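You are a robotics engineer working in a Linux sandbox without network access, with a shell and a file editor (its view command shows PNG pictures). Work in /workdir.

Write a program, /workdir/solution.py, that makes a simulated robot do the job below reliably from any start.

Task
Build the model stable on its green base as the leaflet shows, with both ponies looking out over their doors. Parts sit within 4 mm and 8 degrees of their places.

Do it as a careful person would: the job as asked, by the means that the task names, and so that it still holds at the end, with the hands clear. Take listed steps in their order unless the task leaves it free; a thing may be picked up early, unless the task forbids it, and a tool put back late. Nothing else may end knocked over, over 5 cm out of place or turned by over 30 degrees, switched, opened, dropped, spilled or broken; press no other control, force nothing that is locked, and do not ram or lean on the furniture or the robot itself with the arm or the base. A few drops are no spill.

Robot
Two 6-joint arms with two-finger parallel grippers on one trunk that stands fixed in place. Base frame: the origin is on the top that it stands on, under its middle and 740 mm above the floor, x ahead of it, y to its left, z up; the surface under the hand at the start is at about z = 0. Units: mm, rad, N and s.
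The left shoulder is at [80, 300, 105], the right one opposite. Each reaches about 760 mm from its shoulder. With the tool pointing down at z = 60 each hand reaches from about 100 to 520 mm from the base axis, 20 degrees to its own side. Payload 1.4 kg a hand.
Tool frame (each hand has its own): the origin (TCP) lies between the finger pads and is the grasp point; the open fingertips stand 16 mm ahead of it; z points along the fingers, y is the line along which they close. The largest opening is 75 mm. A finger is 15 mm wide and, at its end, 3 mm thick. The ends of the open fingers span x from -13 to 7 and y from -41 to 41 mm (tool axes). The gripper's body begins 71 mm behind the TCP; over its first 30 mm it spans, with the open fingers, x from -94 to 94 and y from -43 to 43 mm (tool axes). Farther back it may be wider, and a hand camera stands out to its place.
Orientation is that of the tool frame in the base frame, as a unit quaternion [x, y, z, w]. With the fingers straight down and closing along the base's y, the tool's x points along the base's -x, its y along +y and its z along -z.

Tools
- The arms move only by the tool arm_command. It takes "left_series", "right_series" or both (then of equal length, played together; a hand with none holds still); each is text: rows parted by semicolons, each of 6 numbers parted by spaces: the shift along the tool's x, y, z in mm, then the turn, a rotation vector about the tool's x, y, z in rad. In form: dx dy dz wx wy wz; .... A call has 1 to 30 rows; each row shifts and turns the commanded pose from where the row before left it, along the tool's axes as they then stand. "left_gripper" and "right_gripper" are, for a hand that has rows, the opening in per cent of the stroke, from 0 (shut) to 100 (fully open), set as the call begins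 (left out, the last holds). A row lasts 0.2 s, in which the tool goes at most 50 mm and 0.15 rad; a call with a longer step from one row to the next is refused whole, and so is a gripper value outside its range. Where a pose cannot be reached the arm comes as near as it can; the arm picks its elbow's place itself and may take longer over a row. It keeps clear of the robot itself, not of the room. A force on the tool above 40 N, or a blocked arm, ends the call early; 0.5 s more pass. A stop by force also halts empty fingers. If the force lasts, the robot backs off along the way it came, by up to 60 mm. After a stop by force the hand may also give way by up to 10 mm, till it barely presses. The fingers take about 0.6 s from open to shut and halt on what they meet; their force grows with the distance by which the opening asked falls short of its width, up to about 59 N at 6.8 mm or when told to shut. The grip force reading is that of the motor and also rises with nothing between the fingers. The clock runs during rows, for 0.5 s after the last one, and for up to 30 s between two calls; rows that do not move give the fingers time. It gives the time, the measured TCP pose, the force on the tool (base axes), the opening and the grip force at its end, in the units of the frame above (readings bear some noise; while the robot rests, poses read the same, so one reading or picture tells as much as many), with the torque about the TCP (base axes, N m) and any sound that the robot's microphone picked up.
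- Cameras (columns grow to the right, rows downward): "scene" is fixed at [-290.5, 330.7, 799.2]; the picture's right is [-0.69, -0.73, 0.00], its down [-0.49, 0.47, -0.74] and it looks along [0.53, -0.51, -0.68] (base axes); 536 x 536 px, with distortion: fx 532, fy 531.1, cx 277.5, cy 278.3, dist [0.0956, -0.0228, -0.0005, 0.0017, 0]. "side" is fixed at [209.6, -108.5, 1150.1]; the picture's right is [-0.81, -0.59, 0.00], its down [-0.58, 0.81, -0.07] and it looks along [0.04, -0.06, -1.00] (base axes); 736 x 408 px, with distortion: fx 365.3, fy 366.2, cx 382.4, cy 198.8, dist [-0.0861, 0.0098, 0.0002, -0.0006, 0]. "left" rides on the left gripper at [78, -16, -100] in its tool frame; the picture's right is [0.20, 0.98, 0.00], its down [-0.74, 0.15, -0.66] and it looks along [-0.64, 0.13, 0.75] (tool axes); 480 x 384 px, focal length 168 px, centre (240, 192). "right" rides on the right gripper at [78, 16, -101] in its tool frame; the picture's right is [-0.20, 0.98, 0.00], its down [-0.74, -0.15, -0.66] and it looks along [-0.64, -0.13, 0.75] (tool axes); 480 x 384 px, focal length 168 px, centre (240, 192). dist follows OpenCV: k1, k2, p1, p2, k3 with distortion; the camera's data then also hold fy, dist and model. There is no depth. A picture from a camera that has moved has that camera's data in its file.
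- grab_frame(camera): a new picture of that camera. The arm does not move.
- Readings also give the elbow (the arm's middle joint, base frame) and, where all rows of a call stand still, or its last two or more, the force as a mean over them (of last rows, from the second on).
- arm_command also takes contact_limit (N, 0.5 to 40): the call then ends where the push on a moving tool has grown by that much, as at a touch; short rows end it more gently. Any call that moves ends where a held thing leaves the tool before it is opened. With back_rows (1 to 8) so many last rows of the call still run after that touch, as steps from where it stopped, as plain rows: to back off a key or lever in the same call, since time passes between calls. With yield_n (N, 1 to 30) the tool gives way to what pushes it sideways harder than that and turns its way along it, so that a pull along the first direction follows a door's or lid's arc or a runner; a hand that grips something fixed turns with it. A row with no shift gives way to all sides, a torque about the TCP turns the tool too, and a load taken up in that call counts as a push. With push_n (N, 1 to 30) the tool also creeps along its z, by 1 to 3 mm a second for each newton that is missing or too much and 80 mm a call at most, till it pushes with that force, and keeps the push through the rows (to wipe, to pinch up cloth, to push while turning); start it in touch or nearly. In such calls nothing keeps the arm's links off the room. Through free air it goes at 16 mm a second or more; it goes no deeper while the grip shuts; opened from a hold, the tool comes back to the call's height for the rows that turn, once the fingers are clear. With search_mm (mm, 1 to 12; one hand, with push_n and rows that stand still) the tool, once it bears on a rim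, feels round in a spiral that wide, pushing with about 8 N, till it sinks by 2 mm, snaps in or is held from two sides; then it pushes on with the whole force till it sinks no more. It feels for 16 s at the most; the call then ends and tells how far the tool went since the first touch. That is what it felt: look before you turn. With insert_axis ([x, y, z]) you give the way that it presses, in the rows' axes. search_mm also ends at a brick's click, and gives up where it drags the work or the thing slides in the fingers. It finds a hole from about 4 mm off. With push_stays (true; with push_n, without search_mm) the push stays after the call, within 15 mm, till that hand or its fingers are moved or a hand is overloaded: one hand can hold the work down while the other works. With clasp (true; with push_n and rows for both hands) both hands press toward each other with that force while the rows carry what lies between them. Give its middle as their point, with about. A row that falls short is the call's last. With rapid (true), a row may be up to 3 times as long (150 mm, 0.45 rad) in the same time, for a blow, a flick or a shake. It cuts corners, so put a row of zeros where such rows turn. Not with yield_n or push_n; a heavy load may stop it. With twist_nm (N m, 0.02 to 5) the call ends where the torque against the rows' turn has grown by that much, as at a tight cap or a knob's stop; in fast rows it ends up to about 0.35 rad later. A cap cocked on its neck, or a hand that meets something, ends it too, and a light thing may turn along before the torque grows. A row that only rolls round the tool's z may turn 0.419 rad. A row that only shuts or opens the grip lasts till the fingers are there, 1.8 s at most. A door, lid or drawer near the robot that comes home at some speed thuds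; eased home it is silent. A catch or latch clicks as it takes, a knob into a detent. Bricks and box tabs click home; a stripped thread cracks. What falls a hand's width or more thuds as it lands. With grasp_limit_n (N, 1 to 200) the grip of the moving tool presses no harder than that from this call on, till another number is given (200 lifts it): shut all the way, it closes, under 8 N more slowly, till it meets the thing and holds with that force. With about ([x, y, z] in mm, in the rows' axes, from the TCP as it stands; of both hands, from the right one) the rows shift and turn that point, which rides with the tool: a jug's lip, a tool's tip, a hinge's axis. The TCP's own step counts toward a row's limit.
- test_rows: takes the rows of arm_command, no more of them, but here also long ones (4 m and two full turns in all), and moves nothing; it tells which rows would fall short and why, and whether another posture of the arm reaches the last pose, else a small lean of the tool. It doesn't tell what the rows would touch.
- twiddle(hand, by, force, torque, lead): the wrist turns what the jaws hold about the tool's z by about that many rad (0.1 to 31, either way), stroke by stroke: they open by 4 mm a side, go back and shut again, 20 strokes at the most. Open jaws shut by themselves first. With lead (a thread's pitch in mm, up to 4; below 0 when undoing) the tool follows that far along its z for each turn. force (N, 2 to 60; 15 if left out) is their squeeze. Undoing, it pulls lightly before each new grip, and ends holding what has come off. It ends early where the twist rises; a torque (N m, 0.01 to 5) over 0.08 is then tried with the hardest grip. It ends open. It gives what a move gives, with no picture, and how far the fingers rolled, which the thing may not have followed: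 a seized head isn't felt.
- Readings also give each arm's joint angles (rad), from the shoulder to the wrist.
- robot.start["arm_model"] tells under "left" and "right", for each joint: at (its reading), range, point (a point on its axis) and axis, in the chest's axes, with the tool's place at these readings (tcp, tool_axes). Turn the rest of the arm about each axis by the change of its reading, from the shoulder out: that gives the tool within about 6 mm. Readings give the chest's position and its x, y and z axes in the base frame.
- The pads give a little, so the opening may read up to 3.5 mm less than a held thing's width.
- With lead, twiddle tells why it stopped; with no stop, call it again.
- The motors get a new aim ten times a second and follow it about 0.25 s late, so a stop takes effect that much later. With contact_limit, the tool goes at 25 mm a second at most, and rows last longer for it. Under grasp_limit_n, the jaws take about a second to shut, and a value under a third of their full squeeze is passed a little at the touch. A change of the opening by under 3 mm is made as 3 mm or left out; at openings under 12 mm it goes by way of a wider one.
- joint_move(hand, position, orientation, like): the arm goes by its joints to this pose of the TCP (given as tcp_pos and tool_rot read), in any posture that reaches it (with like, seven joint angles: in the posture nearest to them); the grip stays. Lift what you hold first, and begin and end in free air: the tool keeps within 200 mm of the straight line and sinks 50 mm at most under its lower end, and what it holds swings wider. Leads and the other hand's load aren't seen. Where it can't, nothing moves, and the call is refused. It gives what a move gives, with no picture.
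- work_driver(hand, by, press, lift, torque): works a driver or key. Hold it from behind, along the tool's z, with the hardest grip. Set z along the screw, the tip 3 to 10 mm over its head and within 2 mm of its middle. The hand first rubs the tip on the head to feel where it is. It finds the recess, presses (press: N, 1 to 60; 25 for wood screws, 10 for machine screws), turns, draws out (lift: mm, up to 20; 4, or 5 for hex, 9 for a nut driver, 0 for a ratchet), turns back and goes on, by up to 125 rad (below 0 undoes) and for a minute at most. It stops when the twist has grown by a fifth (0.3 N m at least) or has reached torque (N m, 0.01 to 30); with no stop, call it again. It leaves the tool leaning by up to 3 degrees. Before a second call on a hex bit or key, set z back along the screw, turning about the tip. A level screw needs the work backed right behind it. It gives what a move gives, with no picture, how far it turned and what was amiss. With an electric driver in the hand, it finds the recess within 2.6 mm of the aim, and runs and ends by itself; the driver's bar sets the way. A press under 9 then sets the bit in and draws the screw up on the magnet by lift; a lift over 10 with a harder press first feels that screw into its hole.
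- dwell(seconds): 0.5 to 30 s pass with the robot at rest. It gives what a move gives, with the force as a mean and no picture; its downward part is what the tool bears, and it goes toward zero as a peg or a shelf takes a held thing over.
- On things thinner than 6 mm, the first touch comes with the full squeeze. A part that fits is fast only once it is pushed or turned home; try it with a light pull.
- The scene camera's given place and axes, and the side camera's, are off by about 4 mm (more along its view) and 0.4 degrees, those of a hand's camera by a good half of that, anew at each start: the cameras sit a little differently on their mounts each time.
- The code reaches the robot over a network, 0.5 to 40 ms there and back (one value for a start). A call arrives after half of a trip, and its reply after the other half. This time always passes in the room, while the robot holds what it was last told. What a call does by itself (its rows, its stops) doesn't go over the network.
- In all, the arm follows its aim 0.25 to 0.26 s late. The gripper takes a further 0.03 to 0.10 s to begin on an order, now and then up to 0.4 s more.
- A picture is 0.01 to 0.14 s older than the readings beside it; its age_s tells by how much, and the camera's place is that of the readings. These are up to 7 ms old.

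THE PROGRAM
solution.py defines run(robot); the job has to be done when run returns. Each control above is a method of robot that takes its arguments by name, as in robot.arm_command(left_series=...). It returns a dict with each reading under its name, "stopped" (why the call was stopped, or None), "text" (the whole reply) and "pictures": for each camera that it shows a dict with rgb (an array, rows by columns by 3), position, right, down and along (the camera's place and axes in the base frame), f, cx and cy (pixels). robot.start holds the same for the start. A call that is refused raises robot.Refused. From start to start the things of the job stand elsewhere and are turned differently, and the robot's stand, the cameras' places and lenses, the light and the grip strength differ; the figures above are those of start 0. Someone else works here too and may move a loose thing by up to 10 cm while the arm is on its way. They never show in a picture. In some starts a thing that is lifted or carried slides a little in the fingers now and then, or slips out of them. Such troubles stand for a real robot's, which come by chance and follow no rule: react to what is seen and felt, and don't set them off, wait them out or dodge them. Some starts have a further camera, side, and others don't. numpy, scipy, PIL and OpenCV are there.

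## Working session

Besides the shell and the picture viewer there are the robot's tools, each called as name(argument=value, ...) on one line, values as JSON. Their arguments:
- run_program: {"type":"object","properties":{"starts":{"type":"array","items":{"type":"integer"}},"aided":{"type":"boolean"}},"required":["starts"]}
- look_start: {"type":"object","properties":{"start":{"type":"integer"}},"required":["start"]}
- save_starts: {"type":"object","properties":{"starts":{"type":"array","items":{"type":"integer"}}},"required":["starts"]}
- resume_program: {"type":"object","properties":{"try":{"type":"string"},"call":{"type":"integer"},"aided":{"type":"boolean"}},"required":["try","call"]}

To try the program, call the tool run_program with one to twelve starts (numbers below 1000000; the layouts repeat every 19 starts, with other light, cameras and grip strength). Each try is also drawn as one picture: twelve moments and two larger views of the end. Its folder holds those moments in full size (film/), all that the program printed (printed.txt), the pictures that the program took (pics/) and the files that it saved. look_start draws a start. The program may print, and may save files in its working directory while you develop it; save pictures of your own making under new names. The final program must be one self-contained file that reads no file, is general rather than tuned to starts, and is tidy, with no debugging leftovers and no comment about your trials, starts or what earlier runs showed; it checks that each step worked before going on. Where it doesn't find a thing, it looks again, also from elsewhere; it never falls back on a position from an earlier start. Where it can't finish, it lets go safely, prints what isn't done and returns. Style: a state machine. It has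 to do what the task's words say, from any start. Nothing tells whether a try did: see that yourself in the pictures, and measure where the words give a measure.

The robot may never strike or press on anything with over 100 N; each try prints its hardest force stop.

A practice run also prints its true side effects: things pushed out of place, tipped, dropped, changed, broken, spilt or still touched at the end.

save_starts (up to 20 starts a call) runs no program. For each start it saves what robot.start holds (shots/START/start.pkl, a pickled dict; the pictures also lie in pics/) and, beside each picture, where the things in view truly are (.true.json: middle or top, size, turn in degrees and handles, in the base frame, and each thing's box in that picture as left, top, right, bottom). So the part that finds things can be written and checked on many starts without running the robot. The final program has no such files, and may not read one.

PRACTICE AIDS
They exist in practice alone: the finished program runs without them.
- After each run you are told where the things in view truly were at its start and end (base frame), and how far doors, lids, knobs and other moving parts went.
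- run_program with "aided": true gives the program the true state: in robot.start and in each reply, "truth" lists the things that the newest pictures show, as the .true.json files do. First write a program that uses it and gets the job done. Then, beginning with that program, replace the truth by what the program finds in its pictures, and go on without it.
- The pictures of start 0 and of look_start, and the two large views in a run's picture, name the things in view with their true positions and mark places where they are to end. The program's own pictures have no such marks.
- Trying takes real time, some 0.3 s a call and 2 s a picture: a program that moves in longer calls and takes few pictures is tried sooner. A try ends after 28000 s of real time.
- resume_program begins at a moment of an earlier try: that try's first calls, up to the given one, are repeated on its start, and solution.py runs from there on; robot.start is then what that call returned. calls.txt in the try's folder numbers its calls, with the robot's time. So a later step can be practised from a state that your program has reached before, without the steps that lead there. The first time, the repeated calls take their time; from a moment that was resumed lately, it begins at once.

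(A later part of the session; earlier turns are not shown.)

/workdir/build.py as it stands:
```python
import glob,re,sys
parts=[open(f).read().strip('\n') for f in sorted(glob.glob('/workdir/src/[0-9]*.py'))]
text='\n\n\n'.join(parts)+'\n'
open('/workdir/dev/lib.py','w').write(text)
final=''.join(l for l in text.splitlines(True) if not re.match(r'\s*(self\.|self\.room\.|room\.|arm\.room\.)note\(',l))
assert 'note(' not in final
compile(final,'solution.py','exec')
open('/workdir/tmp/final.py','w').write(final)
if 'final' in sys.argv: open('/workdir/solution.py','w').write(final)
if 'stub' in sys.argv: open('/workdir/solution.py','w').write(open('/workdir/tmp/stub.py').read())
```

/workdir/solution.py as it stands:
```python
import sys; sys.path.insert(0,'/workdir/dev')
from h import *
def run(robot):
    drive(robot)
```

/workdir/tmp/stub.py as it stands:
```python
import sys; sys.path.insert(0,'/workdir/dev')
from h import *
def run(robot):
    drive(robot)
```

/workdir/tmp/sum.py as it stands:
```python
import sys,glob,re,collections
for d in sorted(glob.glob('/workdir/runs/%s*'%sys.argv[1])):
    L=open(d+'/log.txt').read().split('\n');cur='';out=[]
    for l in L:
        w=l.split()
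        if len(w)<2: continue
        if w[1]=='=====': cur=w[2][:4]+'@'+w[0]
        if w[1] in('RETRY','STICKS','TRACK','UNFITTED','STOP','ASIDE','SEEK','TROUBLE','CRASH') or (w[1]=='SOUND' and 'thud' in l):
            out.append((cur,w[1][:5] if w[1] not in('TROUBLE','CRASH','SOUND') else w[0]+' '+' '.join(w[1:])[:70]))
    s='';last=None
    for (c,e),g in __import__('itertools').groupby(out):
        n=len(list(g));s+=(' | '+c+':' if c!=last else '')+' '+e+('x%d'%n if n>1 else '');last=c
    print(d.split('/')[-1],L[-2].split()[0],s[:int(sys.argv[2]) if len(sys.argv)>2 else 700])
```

run_program(starts=[302,307,308,309,313,316], aided=true)

```text
start 302: the program ran to its end; ended at 1623 s after 1039 calls; force stops 0; side effects: none; picture: runs/042_start302/film.png
truly, at the start (base frame, mm): stable base middle [309.0, 169.0, 8.0], turned -170.0 degrees; grooved post middle [405.0, 681.0, 64.0], turned -84.0 degrees; grooved post middle [410.0, 633.0, 64.0], turned -84.0 degrees; grooved post middle [415.0, 585.0, 64.0], turned -84.0 degrees; grooved post middle [420.0, 537.0, 64.0], turned -84.0 degrees; grooved post middle [425.0, 490.0, 64.0], turned -84.0 degrees; grooved post middle [430.0, 442.0, 64.0], turned -84.0 degrees; red wall middle [163.0, 624.0, 55.0], turned 17.0 degrees; red wall middle [174.0, 587.0, 55.0], turned 17.0 degrees; red wall middle [186.0, 549.0, 55.0], turned 17.0 degrees; red wall middle [197.0, 512.0, 55.0], turned 17.0 degrees; stall divider middle [208.0, 475.0, 55.0], turned 17.0 degrees; green half door middle [220.0, 437.0, 33.0], turned 17.0 degrees; green half door middle [231.0, 400.0, 33.0], turned 17.0 degrees; brown pony middle [170.0, -11.0, 39.0], turned -12.0 degrees; grey pony middle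 [102.0, 85.0, 39.0], turned -83.0 degrees
truly, at the end (base frame, mm): stable base middle [309.0, 169.0, 8.0], turned -170.0 degrees; grooved post middle [195.0, 178.0, 63.0], turned -79.0 degrees; grooved post middle [303.0, 198.0, 63.0], turned -170.0 degrees; grooved post middle [215.0, 70.0, 63.0], turned 100.0 degrees; grooved post middle [323.0, 90.0, 63.0], turned 100.0 degrees; grooved post middle [411.0, 218.0, 63.0], turned -170.0 degrees; grooved post middle [431.0, 110.0, 63.0], turned -170.0 degrees; red wall middle [205.0, 124.0, 66.0], turned -80.0 degrees; red wall middle [269.0, 80.0, 66.0], turned 11.0 degrees; red wall middle [377.0, 100.0, 66.0], turned 10.0 degrees; red wall middle [421.0, 165.0, 66.0], turned -80.0 degrees; stall divider middle [313.0, 145.0, 66.0], turned -80.0 degrees; green half door middle [249.0, 188.0, 44.0], turned 11.0 degrees; green half door middle [357.0, 208.0, 44.0], turned 10.0 degrees; brown pony middle [366.0, 159.0, 51.0], turned 100.0 degrees; grey pony middle [259.0, 139.0, 51.0], turned 100.0 degrees
The stable is built.

start 307: the program ran to its end; ended at 1832 s after 1154 calls; force stops 0; side effects: none; picture: runs/042_start307/film.png
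truly, at the start (base frame, mm): stable base middle [360.0, -158.0, 8.0], turned 177.0 degrees; grooved post middle [474.0, 296.0, 64.0], turned -100.0 degrees; grooved post middle [465.0, 249.0, 64.0], turned -100.0 degrees; grooved post middle [457.0, 202.0, 64.0], turned -100.0 degrees; grooved post middle [448.0, 155.0, 64.0], turned -100.0 degrees; grooved post middle [440.0, 107.0, 64.0], turned -100.0 degrees; grooved post middle [431.0, 60.0, 64.0], turned -100.0 degrees; red wall middle [277.0, 276.0, 55.0], turned -16.0 degrees; red wall middle [266.0, 238.0, 55.0], turned -16.0 degrees; red wall middle [254.0, 201.0, 55.0], turned -16.0 degrees; red wall middle [243.0, 163.0, 55.0], turned -16.0 degrees; stall divider middle [232.0, 126.0, 55.0], turned -16.0 degrees; green half door middle [221.0, 89.0, 33.0], turned -16.0 degrees; green half door middle [210.0, 51.0, 33.0], turned -16.0 degrees; brown pony middle [321.0, -427.0, 39.0], turned -6.0 degrees; grey pony middle [193.0, -544.0, 39.0], turned -74.0 degrees
truly, at the end (base frame, mm): stable base middle [331.0, -150.0, 8.0], turned 162.0 degrees; grooved post middle [201.0, -192.0, 63.0], turned 162.0 degrees; grooved post middle [306.0, -226.0, 63.0], turned 162.0 degrees; grooved post middle [235.0, -87.0, 63.0], turned 162.0 degrees; grooved post middle [340.0, -121.0, 63.0], turned -108.0 degrees; grooved post middle [410.0, -260.0, 63.0], turned -108.0 degrees; grooved post middle [445.0, -155.0, 63.0], turned 162.0 degrees; red wall middle [254.0, -209.0, 66.0], turned -18.0 degrees; red wall middle [218.0, -140.0, 66.0], turned -108.0 degrees; red wall middle [359.0, -243.0, 66.0], turned -18.0 degrees; red wall middle [428.0, -207.0, 66.0], turned 72.0 degrees; stall divider middle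 [323.0, -173.0, 66.0], turned 72.0 degrees; green half door middle [287.0, -104.0, 44.0], turned -18.0 degrees; green half door middle [393.0, -138.0, 44.0], turned -18.0 degrees; grey pony middle [272.0, -152.0, 51.0], turned 72.0 degrees; toy trough middle [300.0, -64.0, 22.0], turned 161.0 degrees
The stable is built.

start 308: the program ran to its end; ended at 1470 s after 873 calls; force stops 0; side effects: none; picture: runs/042_start308/film.png
truly, at the start (base frame, mm): stable base middle [282.0, -316.0, 8.0], turned 13.0 degrees; grooved post middle [377.0, 129.0, 64.0], turned -91.0 degrees; grooved post middle [376.0, 81.0, 64.0], turned -91.0 degrees; grooved post middle [375.0, 33.0, 64.0], turned -91.0 degrees; grooved post middle [375.0, -15.0, 64.0], turned -91.0 degrees; grooved post middle [374.0, -63.0, 64.0], turned -91.0 degrees; grooved post middle [373.0, -111.0, 64.0], turned -91.0 degrees; red wall middle [176.0, 81.0, 55.0], turned 22.0 degrees; red wall middle [190.0, 45.0, 55.0], turned 22.0 degrees; red wall middle [205.0, 9.0, 55.0], turned 22.0 degrees; red wall middle [220.0, -27.0, 55.0], turned 22.0 degrees; stall divider middle [234.0, -63.0, 55.0], turned 22.0 degrees; green half door middle [249.0, -99.0, 33.0], turned 22.0 degrees; green half door middle [264.0, -135.0, 33.0], turned 22.0 degrees; brown pony middle [128.0, -533.0, 39.0], turned -57.0 degrees; grey pony middle [189.0, -669.0, 39.0], turned -105.0 degrees
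truly, at the end (base frame, mm): stable base middle [353.0, -356.0, 8.0], turned 40.0 degrees; grooved post middle [217.0, -365.0, 63.0], turned -140.0 degrees; grooved post middle [301.0, -295.0, 63.0], turned -140.0 degrees; grooved post middle [287.0, -450.0, 63.0], turned 130.0 degrees; grooved post middle [372.0, -380.0, 63.0], turned 130.0 degrees; grooved post middle [386.0, -224.0, 63.0], turned -140.0 degrees; grooved post middle [456.0, -309.0, 63.0], turned -140.0 degrees; red wall middle [260.0, -329.0, 66.0], turned 40.0 degrees; red wall middle [252.0, -408.0, 66.0], turned -50.0 degrees; red wall middle [344.0, -259.0, 66.0], turned 40.0 degrees; red wall middle [422.0, -267.0, 66.0], turned -50.0 degrees; stall divider middle [337.0, -338.0, 66.0], turned -50.0 degrees; green half door middle [330.0, -414.0, 44.0], turned 40.0 degrees; green half door middle [414.0, -344.0, 44.0], turned 40.0 degrees; brown pony middle [298.0, -377.0, 51.0], turned -50.0 degrees; grey pony middle [382.0, -307.0, 51.0], turned -50.0 degrees
The stable is built.

start 309: the program ran to its end; ended at 1388 s after 858 calls; force stops 0; side effects: none; picture: runs/042_start309/film.png
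truly, at the start (base frame, mm): stable base middle [269.0, 246.0, 8.0], turned -89.0 degrees; grooved post middle [487.0, 667.0, 64.0], turned -104.0 degrees; grooved post middle [475.0, 621.0, 64.0], turned -104.0 degrees; grooved post middle [463.0, 574.0, 64.0], turned -104.0 degrees; grooved post middle [451.0, 528.0, 64.0], turned -104.0 degrees; grooved post middle [439.0, 481.0, 64.0], turned -104.0 degrees; grooved post middle [427.0, 435.0, 64.0], turned -104.0 degrees; red wall middle [159.0, 683.0, 55.0], turned 32.0 degrees; red wall middle [180.0, 650.0, 55.0], turned 32.0 degrees; red wall middle [202.0, 617.0, 55.0], turned 32.0 degrees; red wall middle [222.0, 584.0, 55.0], turned 32.0 degrees; stall divider middle [243.0, 551.0, 55.0], turned 32.0 degrees; green half door middle [264.0, 518.0, 33.0], turned 32.0 degrees; green half door middle [285.0, 486.0, 33.0], turned 32.0 degrees; brown pony middle [163.0, 67.0, 39.0], turned 176.0 degrees; grey pony middle [342.0, 3.0, 39.0], turned -166.0 degrees
truly, at the end (base frame, mm): stable base middle [309.0, 209.0, 8.0], turned -60.0 degrees; grooved post middle [228.0, 289.0, 63.0], turned -150.0 degrees; grooved post middle [283.0, 194.0, 63.0], turned 120.0 degrees; grooved post middle [323.0, 344.0, 63.0], turned -150.0 degrees; grooved post middle [378.0, 249.0, 63.0], turned -150.0 degrees; grooved post middle [338.0, 98.0, 63.0], turned 120.0 degrees; grooved post middle [434.0, 154.0, 63.0], turned 120.0 degrees; red wall middle [276.0, 317.0, 66.0], turned 30.0 degrees; red wall middle [351.0, 296.0, 66.0], turned -60.0 degrees; red wall middle [406.0, 201.0, 66.0], turned -60.0 degrees; red wall middle [386.0, 126.0, 66.0], turned 31.0 degrees; stall divider middle [331.0, 222.0, 66.0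], turned 31.0 degrees; green half door middle [255.0, 242.0, 44.0], turned -60.0 degrees; green half door middle [311.0, 145.0, 44.0], turned -60.0 degrees; brown pony middle [299.0, 267.0, 51.0], turned -150.0 degrees; grey pony middle [354.0, 172.0, 51.0], turned -150.0 degrees
The stable is built.

start 313: the program ran to its end; ended at 1604 s after 943 calls; force stops 0; side effects: none; picture: runs/042_start313/film.png
truly, at the start (base frame, mm): stable base middle [321.0, -255.0, 8.0], turned 178.0 degrees; grooved post middle [363.0, 157.0, 64.0], turned -66.0 degrees; grooved post middle [382.0, 113.0, 64.0], turned -66.0 degrees; grooved post middle [402.0, 69.0, 64.0], turned -66.0 degrees; grooved post middle [422.0, 25.0, 64.0], turned -66.0 degrees; grooved post middle [442.0, -18.0, 64.0], turned -66.0 degrees; grooved post middle [461.0, -62.0, 64.0], turned -66.0 degrees; red wall middle [138.0, 128.0, 55.0], turned 12.0 degrees; red wall middle [146.0, 90.0, 55.0], turned 12.0 degrees; red wall middle [154.0, 52.0, 55.0], turned 12.0 degrees; red wall middle [162.0, 14.0, 55.0], turned 12.0 degrees; stall divider middle [170.0, -25.0, 55.0], turned 12.0 degrees; green half door middle [178.0, -63.0, 33.0], turned 12.0 degrees; green half door middle [186.0, -101.0, 33.0], turned 12.0 degrees; brown pony middle [150.0, -437.0, 39.0], turned 101.0 degrees; grey pony middle [225.0, -553.0, 39.0], turned -62.0 degrees
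truly, at the end (base frame, mm): stable base middle [350.0, -225.0, 8.0], turned 148.0 degrees; grooved post middle [214.0, -234.0, 63.0], turned -122.0 degrees; grooved post middle [307.0, -292.0, 63.0], turned -122.0 degrees; grooved post middle [273.0, -141.0, 63.0], turned -32.0 degrees; grooved post middle [366.0, -199.0, 63.0], turned -32.0 degrees; grooved post middle [400.0, -351.0, 63.0], turned -122.0 degrees; grooved post middle [459.0, -258.0, 63.0], turned -122.0 degrees; red wall middle [261.0, -263.0, 66.0], turned -32.0 degrees; red wall middle [244.0, -187.0, 66.0], turned 58.0 degrees; red wall middle [353.0, -321.0, 66.0], turned -32.0 degrees; red wall middle [430.0, -305.0, 66.0], turned 58.0 degrees; stall divider middle [336.0, -246.0, 66.0], turned 58.0 degrees; green half door middle [319.0, -170.0, 44.0], turned -32.0 degrees; green half door middle [412.0, -228.0, 44.0], turned -32.0 degrees; brown pony middle [386.0, -270.0, 51.0], turned 59.0 degrees; grey pony middle [293.0, -212.0, 51.0], turned 58.0 degrees
The stable is built.

start 316: the program ran to its end; ended at 1563 s after 908 calls; force stops 0; side effects: none; picture: runs/042_start316/film.png
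truly, at the start (base frame, mm): stable base middle [271.0, -263.0, 8.0], turned 11.0 degrees; grooved post middle [449.0, 172.0, 64.0], turned -94.0 degrees; grooved post middle [446.0, 124.0, 64.0], turned -94.0 degrees; grooved post middle [443.0, 76.0, 64.0], turned -94.0 degrees; grooved post middle [439.0, 29.0, 64.0], turned -94.0 degrees; grooved post middle [436.0, -19.0, 64.0], turned -94.0 degrees; grooved post middle [433.0, -67.0, 64.0], turned -94.0 degrees; red wall middle [205.0, 143.0, 55.0], turned 19.0 degrees; red wall middle [218.0, 106.0, 55.0], turned 19.0 degrees; red wall middle [231.0, 70.0, 55.0], turned 19.0 degrees; red wall middle [244.0, 33.0, 55.0], turned 19.0 degrees; stall divider middle [256.0, -4.0, 55.0], turned 19.0 degrees; green half door middle [269.0, -41.0, 33.0], turned 19.0 degrees; green half door middle [282.0, -78.0, 33.0], turned 19.0 degrees; brown pony middle [475.0, -288.0, 39.0], turned 3.0 degrees; grey pony middle [271.0, -548.0, 39.0], turned -122.0 degrees
truly, at the end (base frame, mm): stable base middle [292.0, -255.0, 8.0], turned -22.0 degrees; grooved post middle [179.0, -241.0, 63.0], turned 68.0 degrees; grooved post middle [281.0, -283.0, 63.0], turned -112.0 degrees; grooved post middle [221.0, -139.0, 63.0], turned 158.0 degrees; grooved post middle [323.0, -181.0, 63.0], turned 158.0 degrees; grooved post middle [383.0, -325.0, 63.0], turned 158.0 degrees; grooved post middle [425.0, -223.0, 63.0], turned 158.0 degrees; red wall middle [200.0, -189.0, 66.0], turned 68.0 degrees; red wall middle [273.0, -160.0, 66.0], turned -23.0 degrees; red wall middle [374.0, -202.0, 66.0], turned -22.0 degrees; red wall middle [404.0, -273.0, 66.0], turned 68.0 degrees; stall divider middle [302.0, -231.0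, 66.0], turned 68.0 degrees; green half door middle [230.0, -262.0, 44.0], turned -22.0 degrees; green half door middle [332.0, -304.0, 44.0], turned -22.0 degrees; brown pony middle [249.0, -216.0, 51.0], turned -112.0 degrees; grey pony middle [351.0, -258.0, 51.0], turned -112.0 degrees
The stable is built.
```

```bash
cd /workdir; cp tmp/final.py solution.py
python tmp/sum.py 042 | cut -c1-400; cat tmp/mb.txt | awk '{print}' | cut -c1-130 | grep -v "\] 0 [0-9][0-9]  "; wc -l tmp/mb.txt
```

```text
042_start302 1039  | trou@41: UNFIT | grey@113: TRACK | divi@388: RETRY | wall@601: RETRYx3 | door@782: TRACKx3 | roof@904: 921 TROUBLE the fingers do not get to the roof | roof@928: TRACK
042_start307 1154  | brow@91: TRACK | grey@124: TRACKx2 | post@231: RETRYx2 | post@304: RETRY | divi@451: RETRY | wall@564: RETRY | door@912: TRACK | door@974: TRACK | roof@1046: TRACK
042_start308 873  | grey@91: TRACKx3 | brow@125: TRACKx2 | post@158: TRACK | wall@589: TRACK | vane@806: RETRY TRACK
042_start309 858  | trou@61: TRACKx2 RETRY | brow@146: TRACKx2 | post@319: TRACK | divi@390: TRACK | wall@599: TRACK
042_start313 943  | brow@116: RETRY | grey@167: UNFITx2 TRACK UNFIT | post@376: TRACK | wall@589: TRACK | door@707: TRACK
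042_start316 908  | brow@124: TRACK | brow@149: TRACK | post@182: TRACK | post@357: TRACK
0 0 [ 254.3 -213.6    1.9] [ 295.2 -248.7   -0. ] -> [ 302.4 -232.4  -21.2] 1 160 ['grey pony:0.70'] 229s
54 tmp/mb.txt
```

```bash
cd /workdir && awk '$1>=900 && $1<=945' runs/042_start302/log.txt | grep -v "refit\|^[0-9]* >" | cut -c1-140; echo; awk '$1>=596 && $1<=700' runs/042_start302/log.txt | grep -v "refit\|^[0-9]* >\|watched\|take" | cut -c1-120
```

```text
901 inspect vane 19 16 153 150
904 inspect roof 214 188 214 188
904 ===== roof [0.0 25.0] left True [37.0 0.0 51.0 -0.0 -144.0 -0.0] 2.16
911 take roof [0.8 -3.3 -1.2 -0.2 0.2 0.1] 181 177 181 177
913 take roof [10.4 -5.9 9.4 1.2 1.6 -0.8] 193 185 193 185
915 take roof [3.5 -5.3 1.4 0.5 0.6 -0.2] 187 173 187 173
917 take roof [2.2 -4.8 -0.1 0.4 0.5 0.1] 188 174 188 174
919 take roof [1.6 -4.9 0.3 0.5 0.4 -0.2] 188 171 188 171
921 take roof [3.2 -4.5 2.2 0.6 0.5 -0.3] 189 170 189 170
921 TROUBLE the fingers do not get to the roof
925 inspect vane 18 16 153 151
928 inspect roof 212 185 212 185
928 ===== roof [0.0 25.0] left True [43.8 0.0 45.3 -0.0 -136.0 -0.0] 2.99
935 take roof [-0.4 0.5 1.3 -0.3 -0.0 0.1] 174 167 174 167
937 take roof [6.8 -4.3 4.4 0.8 0.9 -0.6] 180 167 180 167
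939 take roof [6.9 -3.1 5.9 0.7 0.7 -0.3] 168 156 168 156
941 take roof [4.0 -3.9 1.8 0.7 0.7 -0.3] 168 160 168 160
943 take roof [-4.5 -0.2 -1.4 -0.0 -0.6 0.5] 186 169 186 169
945 take roof [2.9 -3.6 1.3 0.4 0.5 -0.6] 171 157 171 157

599 left wall [0.1 -0.1 0.4 0.4 -0.1 -0.0] 141 137 [26.0 22.0] [68.0 56.0]
601 inspect wall 175 171 449 440
601 ===== wall [55.0 80.0] left True [19.5 0.0 53.7 -0.0 -156.0 -0.0] 3.52
614 opening 4.0
616 in hand wall [-0.1 -0.1 -0.9 -0.4 -0.5 -0.1] 120 112 opening 4.0
616 set
616 signs [-1.0 0.0]
620 watch [163.1 -111.6 230.0 -68.8 116.8 30.6] 367.45
623 hold [19.3 0.1 53.0 -0.3 -156.4 0.3] 107 88 629 467
626 hover [-0.7 4.6 1.7 4.3] [0.6 -5.4 -0.1] top 11.2
629 hover [1.5 -0.2 4.4 -0.2] [-0.0 -5.8 -0.0] top 14.6
632 dip [0.1 3.2 -0.4 3.1] [-0.3 -5.8 -0.1] top 9.8
635 push [-1.6 3.3 -9.6 3.8] [0.4 -5.6 0.3] top 0.3
638 push [-0.5 -1.2 -6.8 -1.0] [-0.2 -5.9 0.1] top 3.6
641 righted [-1.3 1.0 -14.7 1.9] [-0.8 -6.4 0.5] top -3.5
641 RETRY
644 hold [19.3 0.1 53.3 -0.4 -156.2 0.2] 110 90 657 536
647 hover [0.7 -0.9 4.8 -1.1] [-0.2 -6.0 -0.1] top 15.3
650 hover [2.2 -0.3 5.1 -0.4] [-0.0 -6.0 -0.1] top 15.8
653 dip [1.3 2.7 -0.6 3.0] [-0.5 -5.9 0.1] top 9.7
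656 push [-0.4 1.4 -9.2 2.3] [0.4 -5.6 0.5] top 0.7
659 push [-1.7 -0.6 -0.7 -0.6] [-1.3 -6.5 -0.1] top 10.7
659 RETRY
662 hold [19.1 0.1 53.4 -0.4 -156.2 0.1] 109 96 654 528
665 hover [0.5 -1.3 4.7 -1.5] [-0.3 -5.7 -0.2] top 14.8
668 hover [2.3 0.5 4.3 0.5] [0.3 -5.9 0.0] top 14.7
671 dip [2.4 3.5 -0.4 3.6] [0.0 -6.1 0.0] top 10.3
674 push [3.3 0.0 -0.9 0.2] [-0.6 -6.6 0.1] top 10.8
674 RETRY
677 hold [19.4 0.1 53.3 -0.4 -156.1 0.2] 111 97 658 520
680 hover [2.3 -1.3 3.2 -1.3] [0.1 -5.8 -0.0] top 13.4
683 hover [1.1 0.3 9.2 0.4] [-0.6 -6.0 -0.0] top 19.8
686 hover [1.0 1.2 1.5 1.3] [0.5 -5.5 0.1] top 11.1
689 hover [2.4 -0.7 7.7 -1.0] [-0.6 -6.0 -0.2] top 18.2
692 hover [2.5 0.7 4.1 1.4] [0.2 -5.9 0.4] top 14.4
695 dip [1.7 2.1 -3.1 2.3] [0.2 -5.8 0.1] top 7.0
698 push [-0.6 2.0 -6.5 2.5] [-0.1 -5.9 0.3] top 3.9
```

```bash
cd /workdir && python tmp/lint.py; python build.py final; cp solution.py tmp/final_043.py; md5sum solution.py; sed -n 1,22p solution.py; diff tmp/final_038.py solution.py; grep -n -i "\bstart [0-9]\|layout\|trial[^s]\|debug\|earlier run\|print(" solution.py | cut -c1-160
```

```text
2510 lines; []
718fa2d970b65a885aa191ab883ce57f  solution.py
"""Builds the model stable as its leaflet shows.

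Lengths are in mm and angles in rad. Poses are 4 x 4 matrices, in the robot's base frame unless said otherwise.
"""
import contextlib
import functools
import itertools

import cv2
import numpy as np
from scipy.linalg import expm
from scipy.spatial import ConvexHull
from scipy.spatial.transform import Rotation

DEG = np.pi / 180
UP = np.array([0.0, 0.0, 1.0])
norm = np.linalg.norm


# ---------------------------------------------------------------- poses

def pose(R=np.eye(3), p=(0, 0, 0)):
1219c1219,1220
<             for yaw, width in ((0, 22), (90, 50)) for tilt in (-20, -10, 0, 10, 20, 30)]
---
>             for yaw, width, steep in ((0, 22, (-40, -30, 40, 50)), (90, 50, ()))
>             for tilt in (-20, -10, 0, 10, 20, 30, *steep)]
1238c1239
< WALL_GRIPS, DOOR_GRIPS = panel_grips([(57, 0), (70, 0.6), (84, 1.5)]), panel_grips([(42, 0), (49, 0.3), (56, 1)])
---
> WALL_GRIPS, DOOR_GRIPS = panel_grips([(57, 0), (70, 0.6), (84, 1.5)]), panel_grips([(42, 0), (49, 2)])
1244c1245
< DOOR = Kind("door", door_shape(), DOOR_GRIPS, PANEL_FOOT, 2, room=6, drop=16, leans=(0.07, 0))
---
> DOOR = Kind("door", door_shape(), DOOR_GRIPS, PANEL_FOOT, 2, room=6, drop=30, leans=(0.07, 0))
1611,1612c1612,1613
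<     def space(self, arm, *without, alone=False, table=True):
<         """What an arm has to keep clear of; if alone, with the other arm parked."""
---
>     def space(self, arm, *without, parked=None, table=True):
>         """What an arm has to keep clear of: the other arm as it stands, or else parked, give or take so many mm."""
1616c1617
<             solids += boxes(arm.other.parked_limbs, 35) if alone else boxes(arm.other.limbs, 10)
---
>             solids += boxes(arm.other.parked_limbs, parked) if parked else boxes(arm.other.limbs, 10)
1759c1760
<         self.spaces = {arm: room.space(arm, *room.family(thing), alone=True) for arm in room.arms}
---
>         self.spaces = {arm: room.space(arm, *room.family(thing), parked=35 - 25 * boldness) for arm in room.arms}
1718:            trials.append(self.try_place(thing, turned_round(max(trials, key=lambda trial: trial[0])[1]), searches))
1719:        merit, _, memory = max(trials, key=lambda trial: trial[0], default=(0, None, None))
2505:        print(f"Not in place: {', '.join(missing)} ({self.troubles[-1]})." if missing else "The stable is built.")
```

run_program(starts=[326,327,330,333,334,340])

```text
start 326: the program ran to its end; ended at 1910 s after 1238 calls; force stops 0; side effects: none; picture: runs/043_start326/film.png
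truly, at the start (base frame, mm): stable base middle [360.0, -158.0, 8.0], turned 177.0 degrees; grooved post middle [474.0, 296.0, 64.0], turned -100.0 degrees; grooved post middle [465.0, 249.0, 64.0], turned -100.0 degrees; grooved post middle [457.0, 202.0, 64.0], turned -100.0 degrees; grooved post middle [448.0, 155.0, 64.0], turned -100.0 degrees; grooved post middle [440.0, 107.0, 64.0], turned -100.0 degrees; grooved post middle [431.0, 60.0, 64.0], turned -100.0 degrees; red wall middle [277.0, 276.0, 55.0], turned -16.0 degrees; red wall middle [266.0, 238.0, 55.0], turned -16.0 degrees; red wall middle [254.0, 201.0, 55.0], turned -16.0 degrees; red wall middle [243.0, 163.0, 55.0], turned -16.0 degrees; stall divider middle [232.0, 126.0, 55.0], turned -16.0 degrees; green half door middle [221.0, 89.0, 33.0], turned -16.0 degrees; green half door middle [210.0, 51.0, 33.0], turned -16.0 degrees; brown pony middle [321.0, -427.0, 39.0], turned -6.0 degrees; grey pony middle [193.0, -544.0, 39.0], turned -74.0 degrees
truly, at the end (base frame, mm): stable base middle [333.0, -142.0, 8.0], turned 162.0 degrees; grooved post middle [203.0, -184.0, 63.0], turned 162.0 degrees; grooved post middle [308.0, -218.0, 63.0], turned 162.0 degrees; grooved post middle [238.0, -80.0, 63.0], turned -108.0 degrees; grooved post middle [342.0, -114.0, 63.0], turned -108.0 degrees; grooved post middle [414.0, -251.0, 63.0], turned -108.0 degrees; grooved post middle [447.0, -147.0, 63.0], turned 162.0 degrees; red wall middle [257.0, -202.0, 66.0], turned -18.0 degrees; red wall middle [221.0, -132.0, 66.0], turned -108.0 degrees; red wall middle [361.0, -235.0, 66.0], turned -17.0 degrees; red wall middle [431.0, -199.0, 66.0], turned 72.0 degrees; stall divider middle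 [325.0, -166.0, 66.0], turned 72.0 degrees; green half door middle [291.0, -97.0, 44.0], turned -18.0 degrees; green half door middle [395.0, -130.0, 44.0], turned -17.0 degrees; brown pony middle [380.0, -177.0, 51.0], turned 72.0 degrees; grey pony middle [274.0, -143.0, 51.0], turned 72.0 degrees
The stable is built.

start 327: the program ran to its end; ended at 1639 s after 1030 calls; force stops 0; side effects: none; picture: runs/043_start327/film.png
truly, at the start (base frame, mm): stable base middle [282.0, -316.0, 8.0], turned 13.0 degrees; grooved post middle [377.0, 129.0, 64.0], turned -91.0 degrees; grooved post middle [376.0, 81.0, 64.0], turned -91.0 degrees; grooved post middle [375.0, 33.0, 64.0], turned -91.0 degrees; grooved post middle [375.0, -15.0, 64.0], turned -91.0 degrees; grooved post middle [374.0, -63.0, 64.0], turned -91.0 degrees; grooved post middle [373.0, -111.0, 64.0], turned -91.0 degrees; red wall middle [176.0, 81.0, 55.0], turned 22.0 degrees; red wall middle [190.0, 45.0, 55.0], turned 22.0 degrees; red wall middle [205.0, 9.0, 55.0], turned 22.0 degrees; red wall middle [220.0, -27.0, 55.0], turned 22.0 degrees; stall divider middle [234.0, -63.0, 55.0], turned 22.0 degrees; green half door middle [249.0, -99.0, 33.0], turned 22.0 degrees; green half door middle [264.0, -135.0, 33.0], turned 22.0 degrees; brown pony middle [128.0, -533.0, 39.0], turned -57.0 degrees; grey pony middle [189.0, -669.0, 39.0], turned -105.0 degrees
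truly, at the end (base frame, mm): stable base middle [332.0, -355.0, 8.0], turned -53.0 degrees; grooved post middle [241.0, -286.0, 63.0], turned 127.0 degrees; grooved post middle [308.0, -374.0, 63.0], turned 127.0 degrees; grooved post middle [329.0, -219.0, 63.0], turned -143.0 degrees; grooved post middle [396.0, -308.0, 63.0], turned -143.0 degrees; grooved post middle [374.0, -462.0, 63.0], turned 127.0 degrees; grooved post middle [462.0, -395.0, 63.0], turned 127.0 degrees; red wall middle [285.0, -252.0, 66.0], turned 37.0 degrees; red wall middle [363.0, -264.0, 66.0], turned -53.0 degrees; red wall middle [429.0, -352.0, 66.0], turned -53.0 degrees; red wall middle [418.0, -428.0, 66.0], turned 37.0 degrees; stall divider middle [351.0, -340.0, 66.0], turned 37.0 degrees; green half door middle [275.0, -330.0, 44.0], turned -53.0 degrees; green half door middle [341.0, -417.0, 44.0], turned -53.0 degrees; brown pony middle [315.0, -299.0, 51.0], turned -143.0 degrees; grey pony middle [381.0, -388.0, 51.0], turned -143.0 degrees
The stable is built.

start 330: the program ran to its end; ended at 1811 s after 1175 calls; force stops 0; side effects: none; picture: runs/043_start330/film.png
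truly, at the start (base frame, mm): stable base middle [412.0, -298.0, 8.0], turned -92.0 degrees; grooved post middle [370.0, 211.0, 64.0], turned -94.0 degrees; grooved post middle [367.0, 164.0, 64.0], turned -94.0 degrees; grooved post middle [363.0, 116.0, 64.0], turned -94.0 degrees; grooved post middle [360.0, 68.0, 64.0], turned -94.0 degrees; grooved post middle [356.0, 20.0, 64.0], turned -94.0 degrees; grooved post middle [352.0, -28.0, 64.0], turned -94.0 degrees; red wall middle [140.0, 69.0, 55.0], turned 23.0 degrees; red wall middle [155.0, 33.0, 55.0], turned 23.0 degrees; red wall middle [170.0, -3.0, 55.0], turned 23.0 degrees; red wall middle [185.0, -39.0, 55.0], turned 23.0 degrees; stall divider middle [200.0, -75.0, 55.0], turned 23.0 degrees; green half door middle [215.0, -111.0, 33.0], turned 23.0 degrees; green half door middle [230.0, -147.0, 33.0], turned 23.0 degrees; brown pony middle [249.0, -415.0, 39.0], turned -117.0 degrees; grey pony middle [217.0, -259.0, 39.0], turned -43.0 degrees
truly, at the end (base frame, mm): stable base middle [391.0, -349.0, 8.0], turned -56.0 degrees; grooved post middle [305.0, -274.0, 63.0], turned -146.0 degrees; grooved post middle [367.0, -365.0, 63.0], turned -146.0 degrees; grooved post middle [397.0, -213.0, 63.0], turned -146.0 degrees; grooved post middle [458.0, -304.0, 63.0], turned -146.0 degrees; grooved post middle [427.0, -457.0, 63.0], turned 124.0 degrees; grooved post middle [519.0, -396.0, 63.0], turned 124.0 degrees; red wall middle [352.0, -243.0, 66.0], turned 34.0 degrees; red wall middle [428.0, -259.0, 66.0], turned -56.0 degrees; red wall middle [489.0, -351.0, 66.0], turned -56.0 degrees; red wall middle [474.0, -426.0, 66.0], turned 33.0 degrees; stall divider middle [413.0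, -334.0, 66.0], turned 34.0 degrees; green half door middle [336.0, -320.0, 44.0], turned -56.0 degrees; green half door middle [397.0, -411.0, 44.0], turned -56.0 degrees; brown pony middle [377.0, -292.0, 51.0], turned -146.0 degrees; grey pony middle [438.0, -383.0, 51.0], turned -146.0 degrees
The stable is built.

start 333: the program ran to its end; ended at 1580 s after 954 calls; force stops 0; side effects: none; picture: runs/043_start333/film.png
truly, at the start (base frame, mm): stable base middle [332.0, -263.0, 8.0], turned 88.0 degrees; grooved post middle [479.0, 190.0, 64.0], turned -107.0 degrees; grooved post middle [466.0, 144.0, 64.0], turned -107.0 degrees; grooved post middle [452.0, 98.0, 64.0], turned -107.0 degrees; grooved post middle [438.0, 52.0, 64.0], turned -107.0 degrees; grooved post middle [424.0, 6.0, 64.0], turned -107.0 degrees; grooved post middle [410.0, -40.0, 64.0], turned -107.0 degrees; red wall middle [253.0, 192.0, 55.0], turned 7.0 degrees; red wall middle [258.0, 154.0, 55.0], turned 7.0 degrees; red wall middle [262.0, 115.0, 55.0], turned 7.0 degrees; red wall middle [267.0, 76.0, 55.0], turned 7.0 degrees; stall divider middle [271.0, 37.0, 55.0], turned 7.0 degrees; green half door middle [276.0, -1.0, 33.0], turned 7.0 degrees; green half door middle [280.0, -40.0, 33.0], turned 7.0 degrees; brown pony middle [208.0, -491.0, 39.0], turned -25.0 degrees; grey pony middle [349.0, -654.0, 39.0], turned 37.0 degrees
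truly, at the end (base frame, mm): stable base middle [355.0, -284.0, 8.0], turned 53.0 degrees; grooved post middle [225.0, -325.0, 63.0], turned -127.0 degrees; grooved post middle [291.0, -237.0, 63.0], turned 143.0 degrees; grooved post middle [313.0, -391.0, 63.0], turned 143.0 degrees; grooved post middle [379.0, -303.0, 63.0], turned 143.0 degrees; grooved post middle [357.0, -149.0, 63.0], turned -127.0 degrees; grooved post middle [445.0, -215.0, 63.0], turned 143.0 degrees; red wall middle [257.0, -281.0, 66.0], turned 53.0 degrees; red wall middle [269.0, -358.0, 66.0], turned -37.0 degrees; red wall middle [323.0, -193.0, 66.0], turned 53.0 degrees; red wall middle [401.0, -182.0, 66.0], turned -37.0 degrees; stall divider middle [335.0, -270.0, 66.0], turned -37.0 degrees; green half door middle [345.0, -347.0, 44.0], turned 53.0 degrees; green half door middle [411.0, -259.0, 44.0], turned 53.0 degrees; brown pony middle [306.0, -316.0, 51.0], turned -37.0 degrees; grey pony middle [372.0, -228.0, 51.0], turned -37.0 degrees
The stable is built.

start 334: the program ran to its end; ended at 2050 s after 1258 calls; force stops 0; side effects: none; picture: runs/043_start334/film.png
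truly, at the start (base frame, mm): stable base middle [306.0, -240.0, 8.0], turned -179.0 degrees; grooved post middle [473.0, 195.0, 64.0], turned -91.0 degrees; grooved post middle [472.0, 147.0, 64.0], turned -91.0 degrees; grooved post middle [471.0, 99.0, 64.0], turned -91.0 degrees; grooved post middle [469.0, 51.0, 64.0], turned -91.0 degrees; grooved post middle [468.0, 3.0, 64.0], turned -91.0 degrees; grooved post middle [467.0, -45.0, 64.0], turned -91.0 degrees; red wall middle [263.0, 221.0, 55.0], turned 8.0 degrees; red wall middle [269.0, 182.0, 55.0], turned 8.0 degrees; red wall middle [274.0, 143.0, 55.0], turned 8.0 degrees; red wall middle [279.0, 105.0, 55.0], turned 8.0 degrees; stall divider middle [284.0, 66.0, 55.0], turned 8.0 degrees; green half door middle [290.0, 27.0, 33.0], turned 8.0 degrees; green half door middle [295.0, -11.0, 33.0], turned 8.0 degrees; brown pony middle [494.0, -263.0, 39.0], turned 90.0 degrees; grey pony middle [201.0, -511.0, 39.0], turned 173.0 degrees
truly, at the end (base frame, mm): stable base middle [309.0, -322.0, 8.0], turned -145.0 degrees; grooved post middle [201.0, -359.0, 63.0], turned -55.0 degrees; grooved post middle [292.0, -297.0, 63.0], turned 125.0 degrees; grooved post middle [265.0, -450.0, 63.0], turned -145.0 degrees; grooved post middle [355.0, -388.0, 63.0], turned -145.0 degrees; grooved post middle [383.0, -234.0, 63.0], turned -146.0 degrees; grooved post middle [445.0, -325.0, 63.0], turned -145.0 degrees; red wall middle [233.0, -405.0, 66.0], turned -55.0 degrees; red wall middle [310.0, -418.0, 66.0], turned 34.0 degrees; red wall middle [400.0, -357.0, 66.0], turned 34.0 degrees; red wall middle [415.0, -280.0, 66.0], turned -55.0 degrees; stall divider middle [324.0, -343.0,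 66.0], turned -55.0 degrees; green half door middle [247.0, -328.0, 44.0], turned 35.0 degrees; green half door middle [337.0, -266.0, 44.0], turned 35.0 degrees; brown pony middle [366.0, -307.0, 51.0], turned 125.0 degrees; grey pony middle [275.0, -370.0, 51.0], turned 125.0 degrees
The stable is built.

start 340: the program ran to its end; ended at 1482 s after 915 calls; force stops 0; side effects: none; picture: runs/043_start340/film.png
truly, at the start (base frame, mm): stable base middle [309.0, 169.0, 8.0], turned -170.0 degrees; grooved post middle [405.0, 681.0, 64.0], turned -84.0 degrees; grooved post middle [410.0, 633.0, 64.0], turned -84.0 degrees; grooved post middle [415.0, 585.0, 64.0], turned -84.0 degrees; grooved post middle [420.0, 537.0, 64.0], turned -84.0 degrees; grooved post middle [425.0, 490.0, 64.0], turned -84.0 degrees; grooved post middle [430.0, 442.0, 64.0], turned -84.0 degrees; red wall middle [163.0, 624.0, 55.0], turned 17.0 degrees; red wall middle [174.0, 587.0, 55.0], turned 17.0 degrees; red wall middle [186.0, 549.0, 55.0], turned 17.0 degrees; red wall middle [197.0, 512.0, 55.0], turned 17.0 degrees; stall divider middle [208.0, 475.0, 55.0], turned 17.0 degrees; green half door middle [220.0, 437.0, 33.0], turned 17.0 degrees; green half door middle [231.0, 400.0, 33.0], turned 17.0 degrees; brown pony middle [170.0, -11.0, 39.0], turned -12.0 degrees; grey pony middle [102.0, 85.0, 39.0], turned -83.0 degrees
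truly, at the end (base frame, mm): stable base middle [309.0, 169.0, 8.0], turned -170.0 degrees; grooved post middle [195.0, 178.0, 63.0], turned -80.0 degrees; grooved post middle [303.0, 198.0, 63.0], turned -169.0 degrees; grooved post middle [215.0, 70.0, 63.0], turned 101.0 degrees; grooved post middle [323.0, 90.0, 63.0], turned 100.0 degrees; grooved post middle [412.0, 218.0, 63.0], turned -170.0 degrees; grooved post middle [431.0, 110.0, 63.0], turned -170.0 degrees; red wall middle [205.0, 123.0, 66.0], turned -79.0 degrees; red wall middle [269.0, 80.0, 66.0], turned 11.0 degrees; red wall middle [377.0, 100.0, 66.0], turned 10.0 degrees; red wall middle [422.0, 163.0, 66.0], turned -80.0 degrees; stall divider middle [313.0, 144.0, 66.0], turned -80.0 degrees; green half door middle [248.0, 188.0, 44.0], turned 10.0 degrees; green half door middle [358.0, 208.0, 44.0], turned 10.0 degrees; brown pony middle [366.0, 159.0, 51.0], turned 101.0 degrees; grey pony middle [258.0, 140.0, 51.0], turned 100.0 degrees
The stable is built.
```

```bash
cd /workdir; md5sum solution.py tmp/final_043.py; ls ends; ls; cat tmp/ends.py; cat tmp/trough.py
```

```text
718fa2d970b65a885aa191ab883ce57f  solution.py
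718fa2d970b65a885aa191ab883ce57f  tmp/final_043.py
038.txt
build.py
dev
ends
pics
r
runs
shots
solution.py
src
start0
tmp
from v import *
import re,json
run=sys.argv[1]
Z={'post':63,'wall':66,'divider':66,'door':44,'brown pony':51,'grey pony':51}
ims=[]
for line in open('/workdir/ends/%s.txt'%run):
    n=line.split()[0]
    items=[(m[0].strip(),np.array(eval(m[1])),float(m[2])) for m in re.findall(r'([a-z ]+) middle (\[[^\]]*\]), turned (-?[\d.]+)',line)]
    b=[i for i in items if i[0]=='stable base'][0];B=flat(*b[1][:2],b[2]*DEG)
    base=Thing(BASE);base.local=B;roof=Thing(ROOF)
    seats=[s for st in stable_seats(base,roof) for s in st]
    worst=[0,0];used=set()
    for name,c,yaw in items:
        k=NAMES.get(name,(name,))[0]
        if k not in Z:
            if k!='base': print('   ',name,apply(inverse(B),c).round(1),(yaw-b[2])%360)
            continue
        d,s=min(((norm(np.r_[apply(s.world,(5.5*('pony' in k),0,0))[:2],Z[k]]-c),s) for s in seats if s.kind.name==k),key=lambda x:x[0])
        p=360/s.kind.turns;a=abs((heading(s.world)/DEG-yaw+p/2)%p-p/2);used.add(s)
        worst=[max(worst[0],d),max(worst[1],a)]
    print(n,len(used),'seats; worst %.1f mm %.1f deg'%tuple(worst))
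    d='/workdir/runs/%s_start%s'%(run,n)
    pics=sorted(glob.glob(d+'/pics/*_[lr]*.png'),key=lambda f:int(os.path.basename(f).split('_')[0]))
    f=cv2.imread(sorted(glob.glob(d+'/film/*.png'))[-1]);f=cv2.resize(f,(384,384),interpolation=cv2.INTER_AREA)
    row=np.hstack([f]+[cv2.imread(p) for p in pics[-2:]])[:330].copy();cv2.putText(row,n,(5,22),0,.7,(255,0,0),2);ims.append(row)
for k in range(0,len(ims),3): cv2.imwrite('/workdir/tmp/e%d.png'%(k//3),np.vstack(ims[k:k+3]))
# last hand picture in which the trough's place is in clear view, by the true end pose of the base
from v import *
import re,json
run=sys.argv[1];ims=[]
for line in open('/workdir/ends/%s.txt'%run):
    n=line.split()[0]
    m=re.search(r'stable base middle (\[[^\]]*\]), turned (-?[\d.]+)',line);B=flat(*eval(m[1])[:2],float(m[2])*DEG)
    P=apply(B,(*TROUGH_PLACE,20));d='/workdir/runs/%s_start%s'%(run,n)
    pics=sorted(glob.glob(d+'/pics/*_[lr]*.png'),key=lambda f:int(os.path.basename(f).split('_')[0]))
    got=[]
    for p in pics[::-1]:
        j=json.load(open(p[:-3]+'json'));q=np.array([j['right'],j['down'],j['along']])@(P-j['position'])
        if not 60<q[2]<260: continue
        u,v=q[:2]/q[2]*j['f']+(240,192)
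        if not(45<u<435 and 35<v<200): continue
        im=cv2.imread(p);x,y=int(np.clip(u-55,0,370)),int(np.clip(v-55,0,274));c=im[y:y+110,x:x+110]
        b=c.astype(int);blue=((b[...,0]>b[...,2]*1.35+8)).sum()
        if blue>250:
            c=cv2.resize(c,None,fx=2,fy=2,interpolation=cv2.INTER_CUBIC);cv2.putText(c,n+' '+os.path.basename(p)[:-4]+'/'+os.path.basename(pics[-1]).split('_')[0],(3,15),0,.45,(0,0,255),1);ims.append(c);break
mont(ims,6)
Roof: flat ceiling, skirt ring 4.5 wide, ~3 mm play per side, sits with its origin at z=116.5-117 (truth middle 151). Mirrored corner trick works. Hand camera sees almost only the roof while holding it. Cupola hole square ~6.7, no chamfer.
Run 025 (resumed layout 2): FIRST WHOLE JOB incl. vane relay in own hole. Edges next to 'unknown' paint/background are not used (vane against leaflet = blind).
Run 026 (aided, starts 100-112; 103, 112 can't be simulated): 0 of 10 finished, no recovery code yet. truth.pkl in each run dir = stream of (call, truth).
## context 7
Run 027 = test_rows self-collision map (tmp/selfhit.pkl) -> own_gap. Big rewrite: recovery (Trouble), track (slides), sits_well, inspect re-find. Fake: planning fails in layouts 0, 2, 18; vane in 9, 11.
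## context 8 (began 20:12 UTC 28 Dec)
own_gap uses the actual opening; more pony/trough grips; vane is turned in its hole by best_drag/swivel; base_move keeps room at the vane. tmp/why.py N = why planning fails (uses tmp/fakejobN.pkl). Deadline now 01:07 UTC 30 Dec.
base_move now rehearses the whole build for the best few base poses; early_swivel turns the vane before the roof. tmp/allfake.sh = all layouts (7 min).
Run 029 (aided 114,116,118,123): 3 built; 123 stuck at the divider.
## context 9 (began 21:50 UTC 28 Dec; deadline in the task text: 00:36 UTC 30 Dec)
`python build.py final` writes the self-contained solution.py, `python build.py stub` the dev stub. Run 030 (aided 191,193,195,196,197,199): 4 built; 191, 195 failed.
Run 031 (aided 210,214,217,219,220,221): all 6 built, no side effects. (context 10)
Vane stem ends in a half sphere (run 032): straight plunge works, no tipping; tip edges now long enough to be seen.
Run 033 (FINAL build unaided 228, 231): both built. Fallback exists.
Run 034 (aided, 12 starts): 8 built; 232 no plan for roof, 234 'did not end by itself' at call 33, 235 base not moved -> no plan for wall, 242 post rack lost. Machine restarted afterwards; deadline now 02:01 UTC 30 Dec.
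```

```bash
cd /workdir; cat > ends/043.txt <<E
326 stable base middle [333, -142, 8.0], turned 162 degrees
327 stable base middle [332, -355, 8.0], turned -53 degrees
330 stable base middle [391, -349, 8.0], turned -56 degrees
333 stable base middle [355, -284, 8.0], turned 53 degrees
334 stable base middle [309, -322, 8.0], turned -145 degrees
340 stable base middle [309, 169, 8.0], turned -170 degrees
E
./r tmp/ends.py 043; ./r tmp/trough.py 043; ls runs | tail -20; ls runs/043_start326; cat runs/043_start326/printed.txt | tail -30
```

```text
326 0 seats; worst 0.0 mm 0.0 deg
327 0 seats; worst 0.0 mm 0.0 deg
330 0 seats; worst 0.0 mm 0.0 deg
333 0 seats; worst 0.0 mm 0.0 deg
334 0 seats; worst 0.0 mm 0.0 deg
340 0 seats; worst 0.0 mm 0.0 deg
039_start301
039_start302
039_start303
039_start304
039_start307
039_start308
040_start308
041_start302
042_start302
042_start307
042_start308
042_start309
042_start313
042_start316
043_start326
043_start327
043_start330
043_start333
043_start334
043_start340
calls.txt
film
film.png
pics
printed.txt
solution.py
The stable is built.
```

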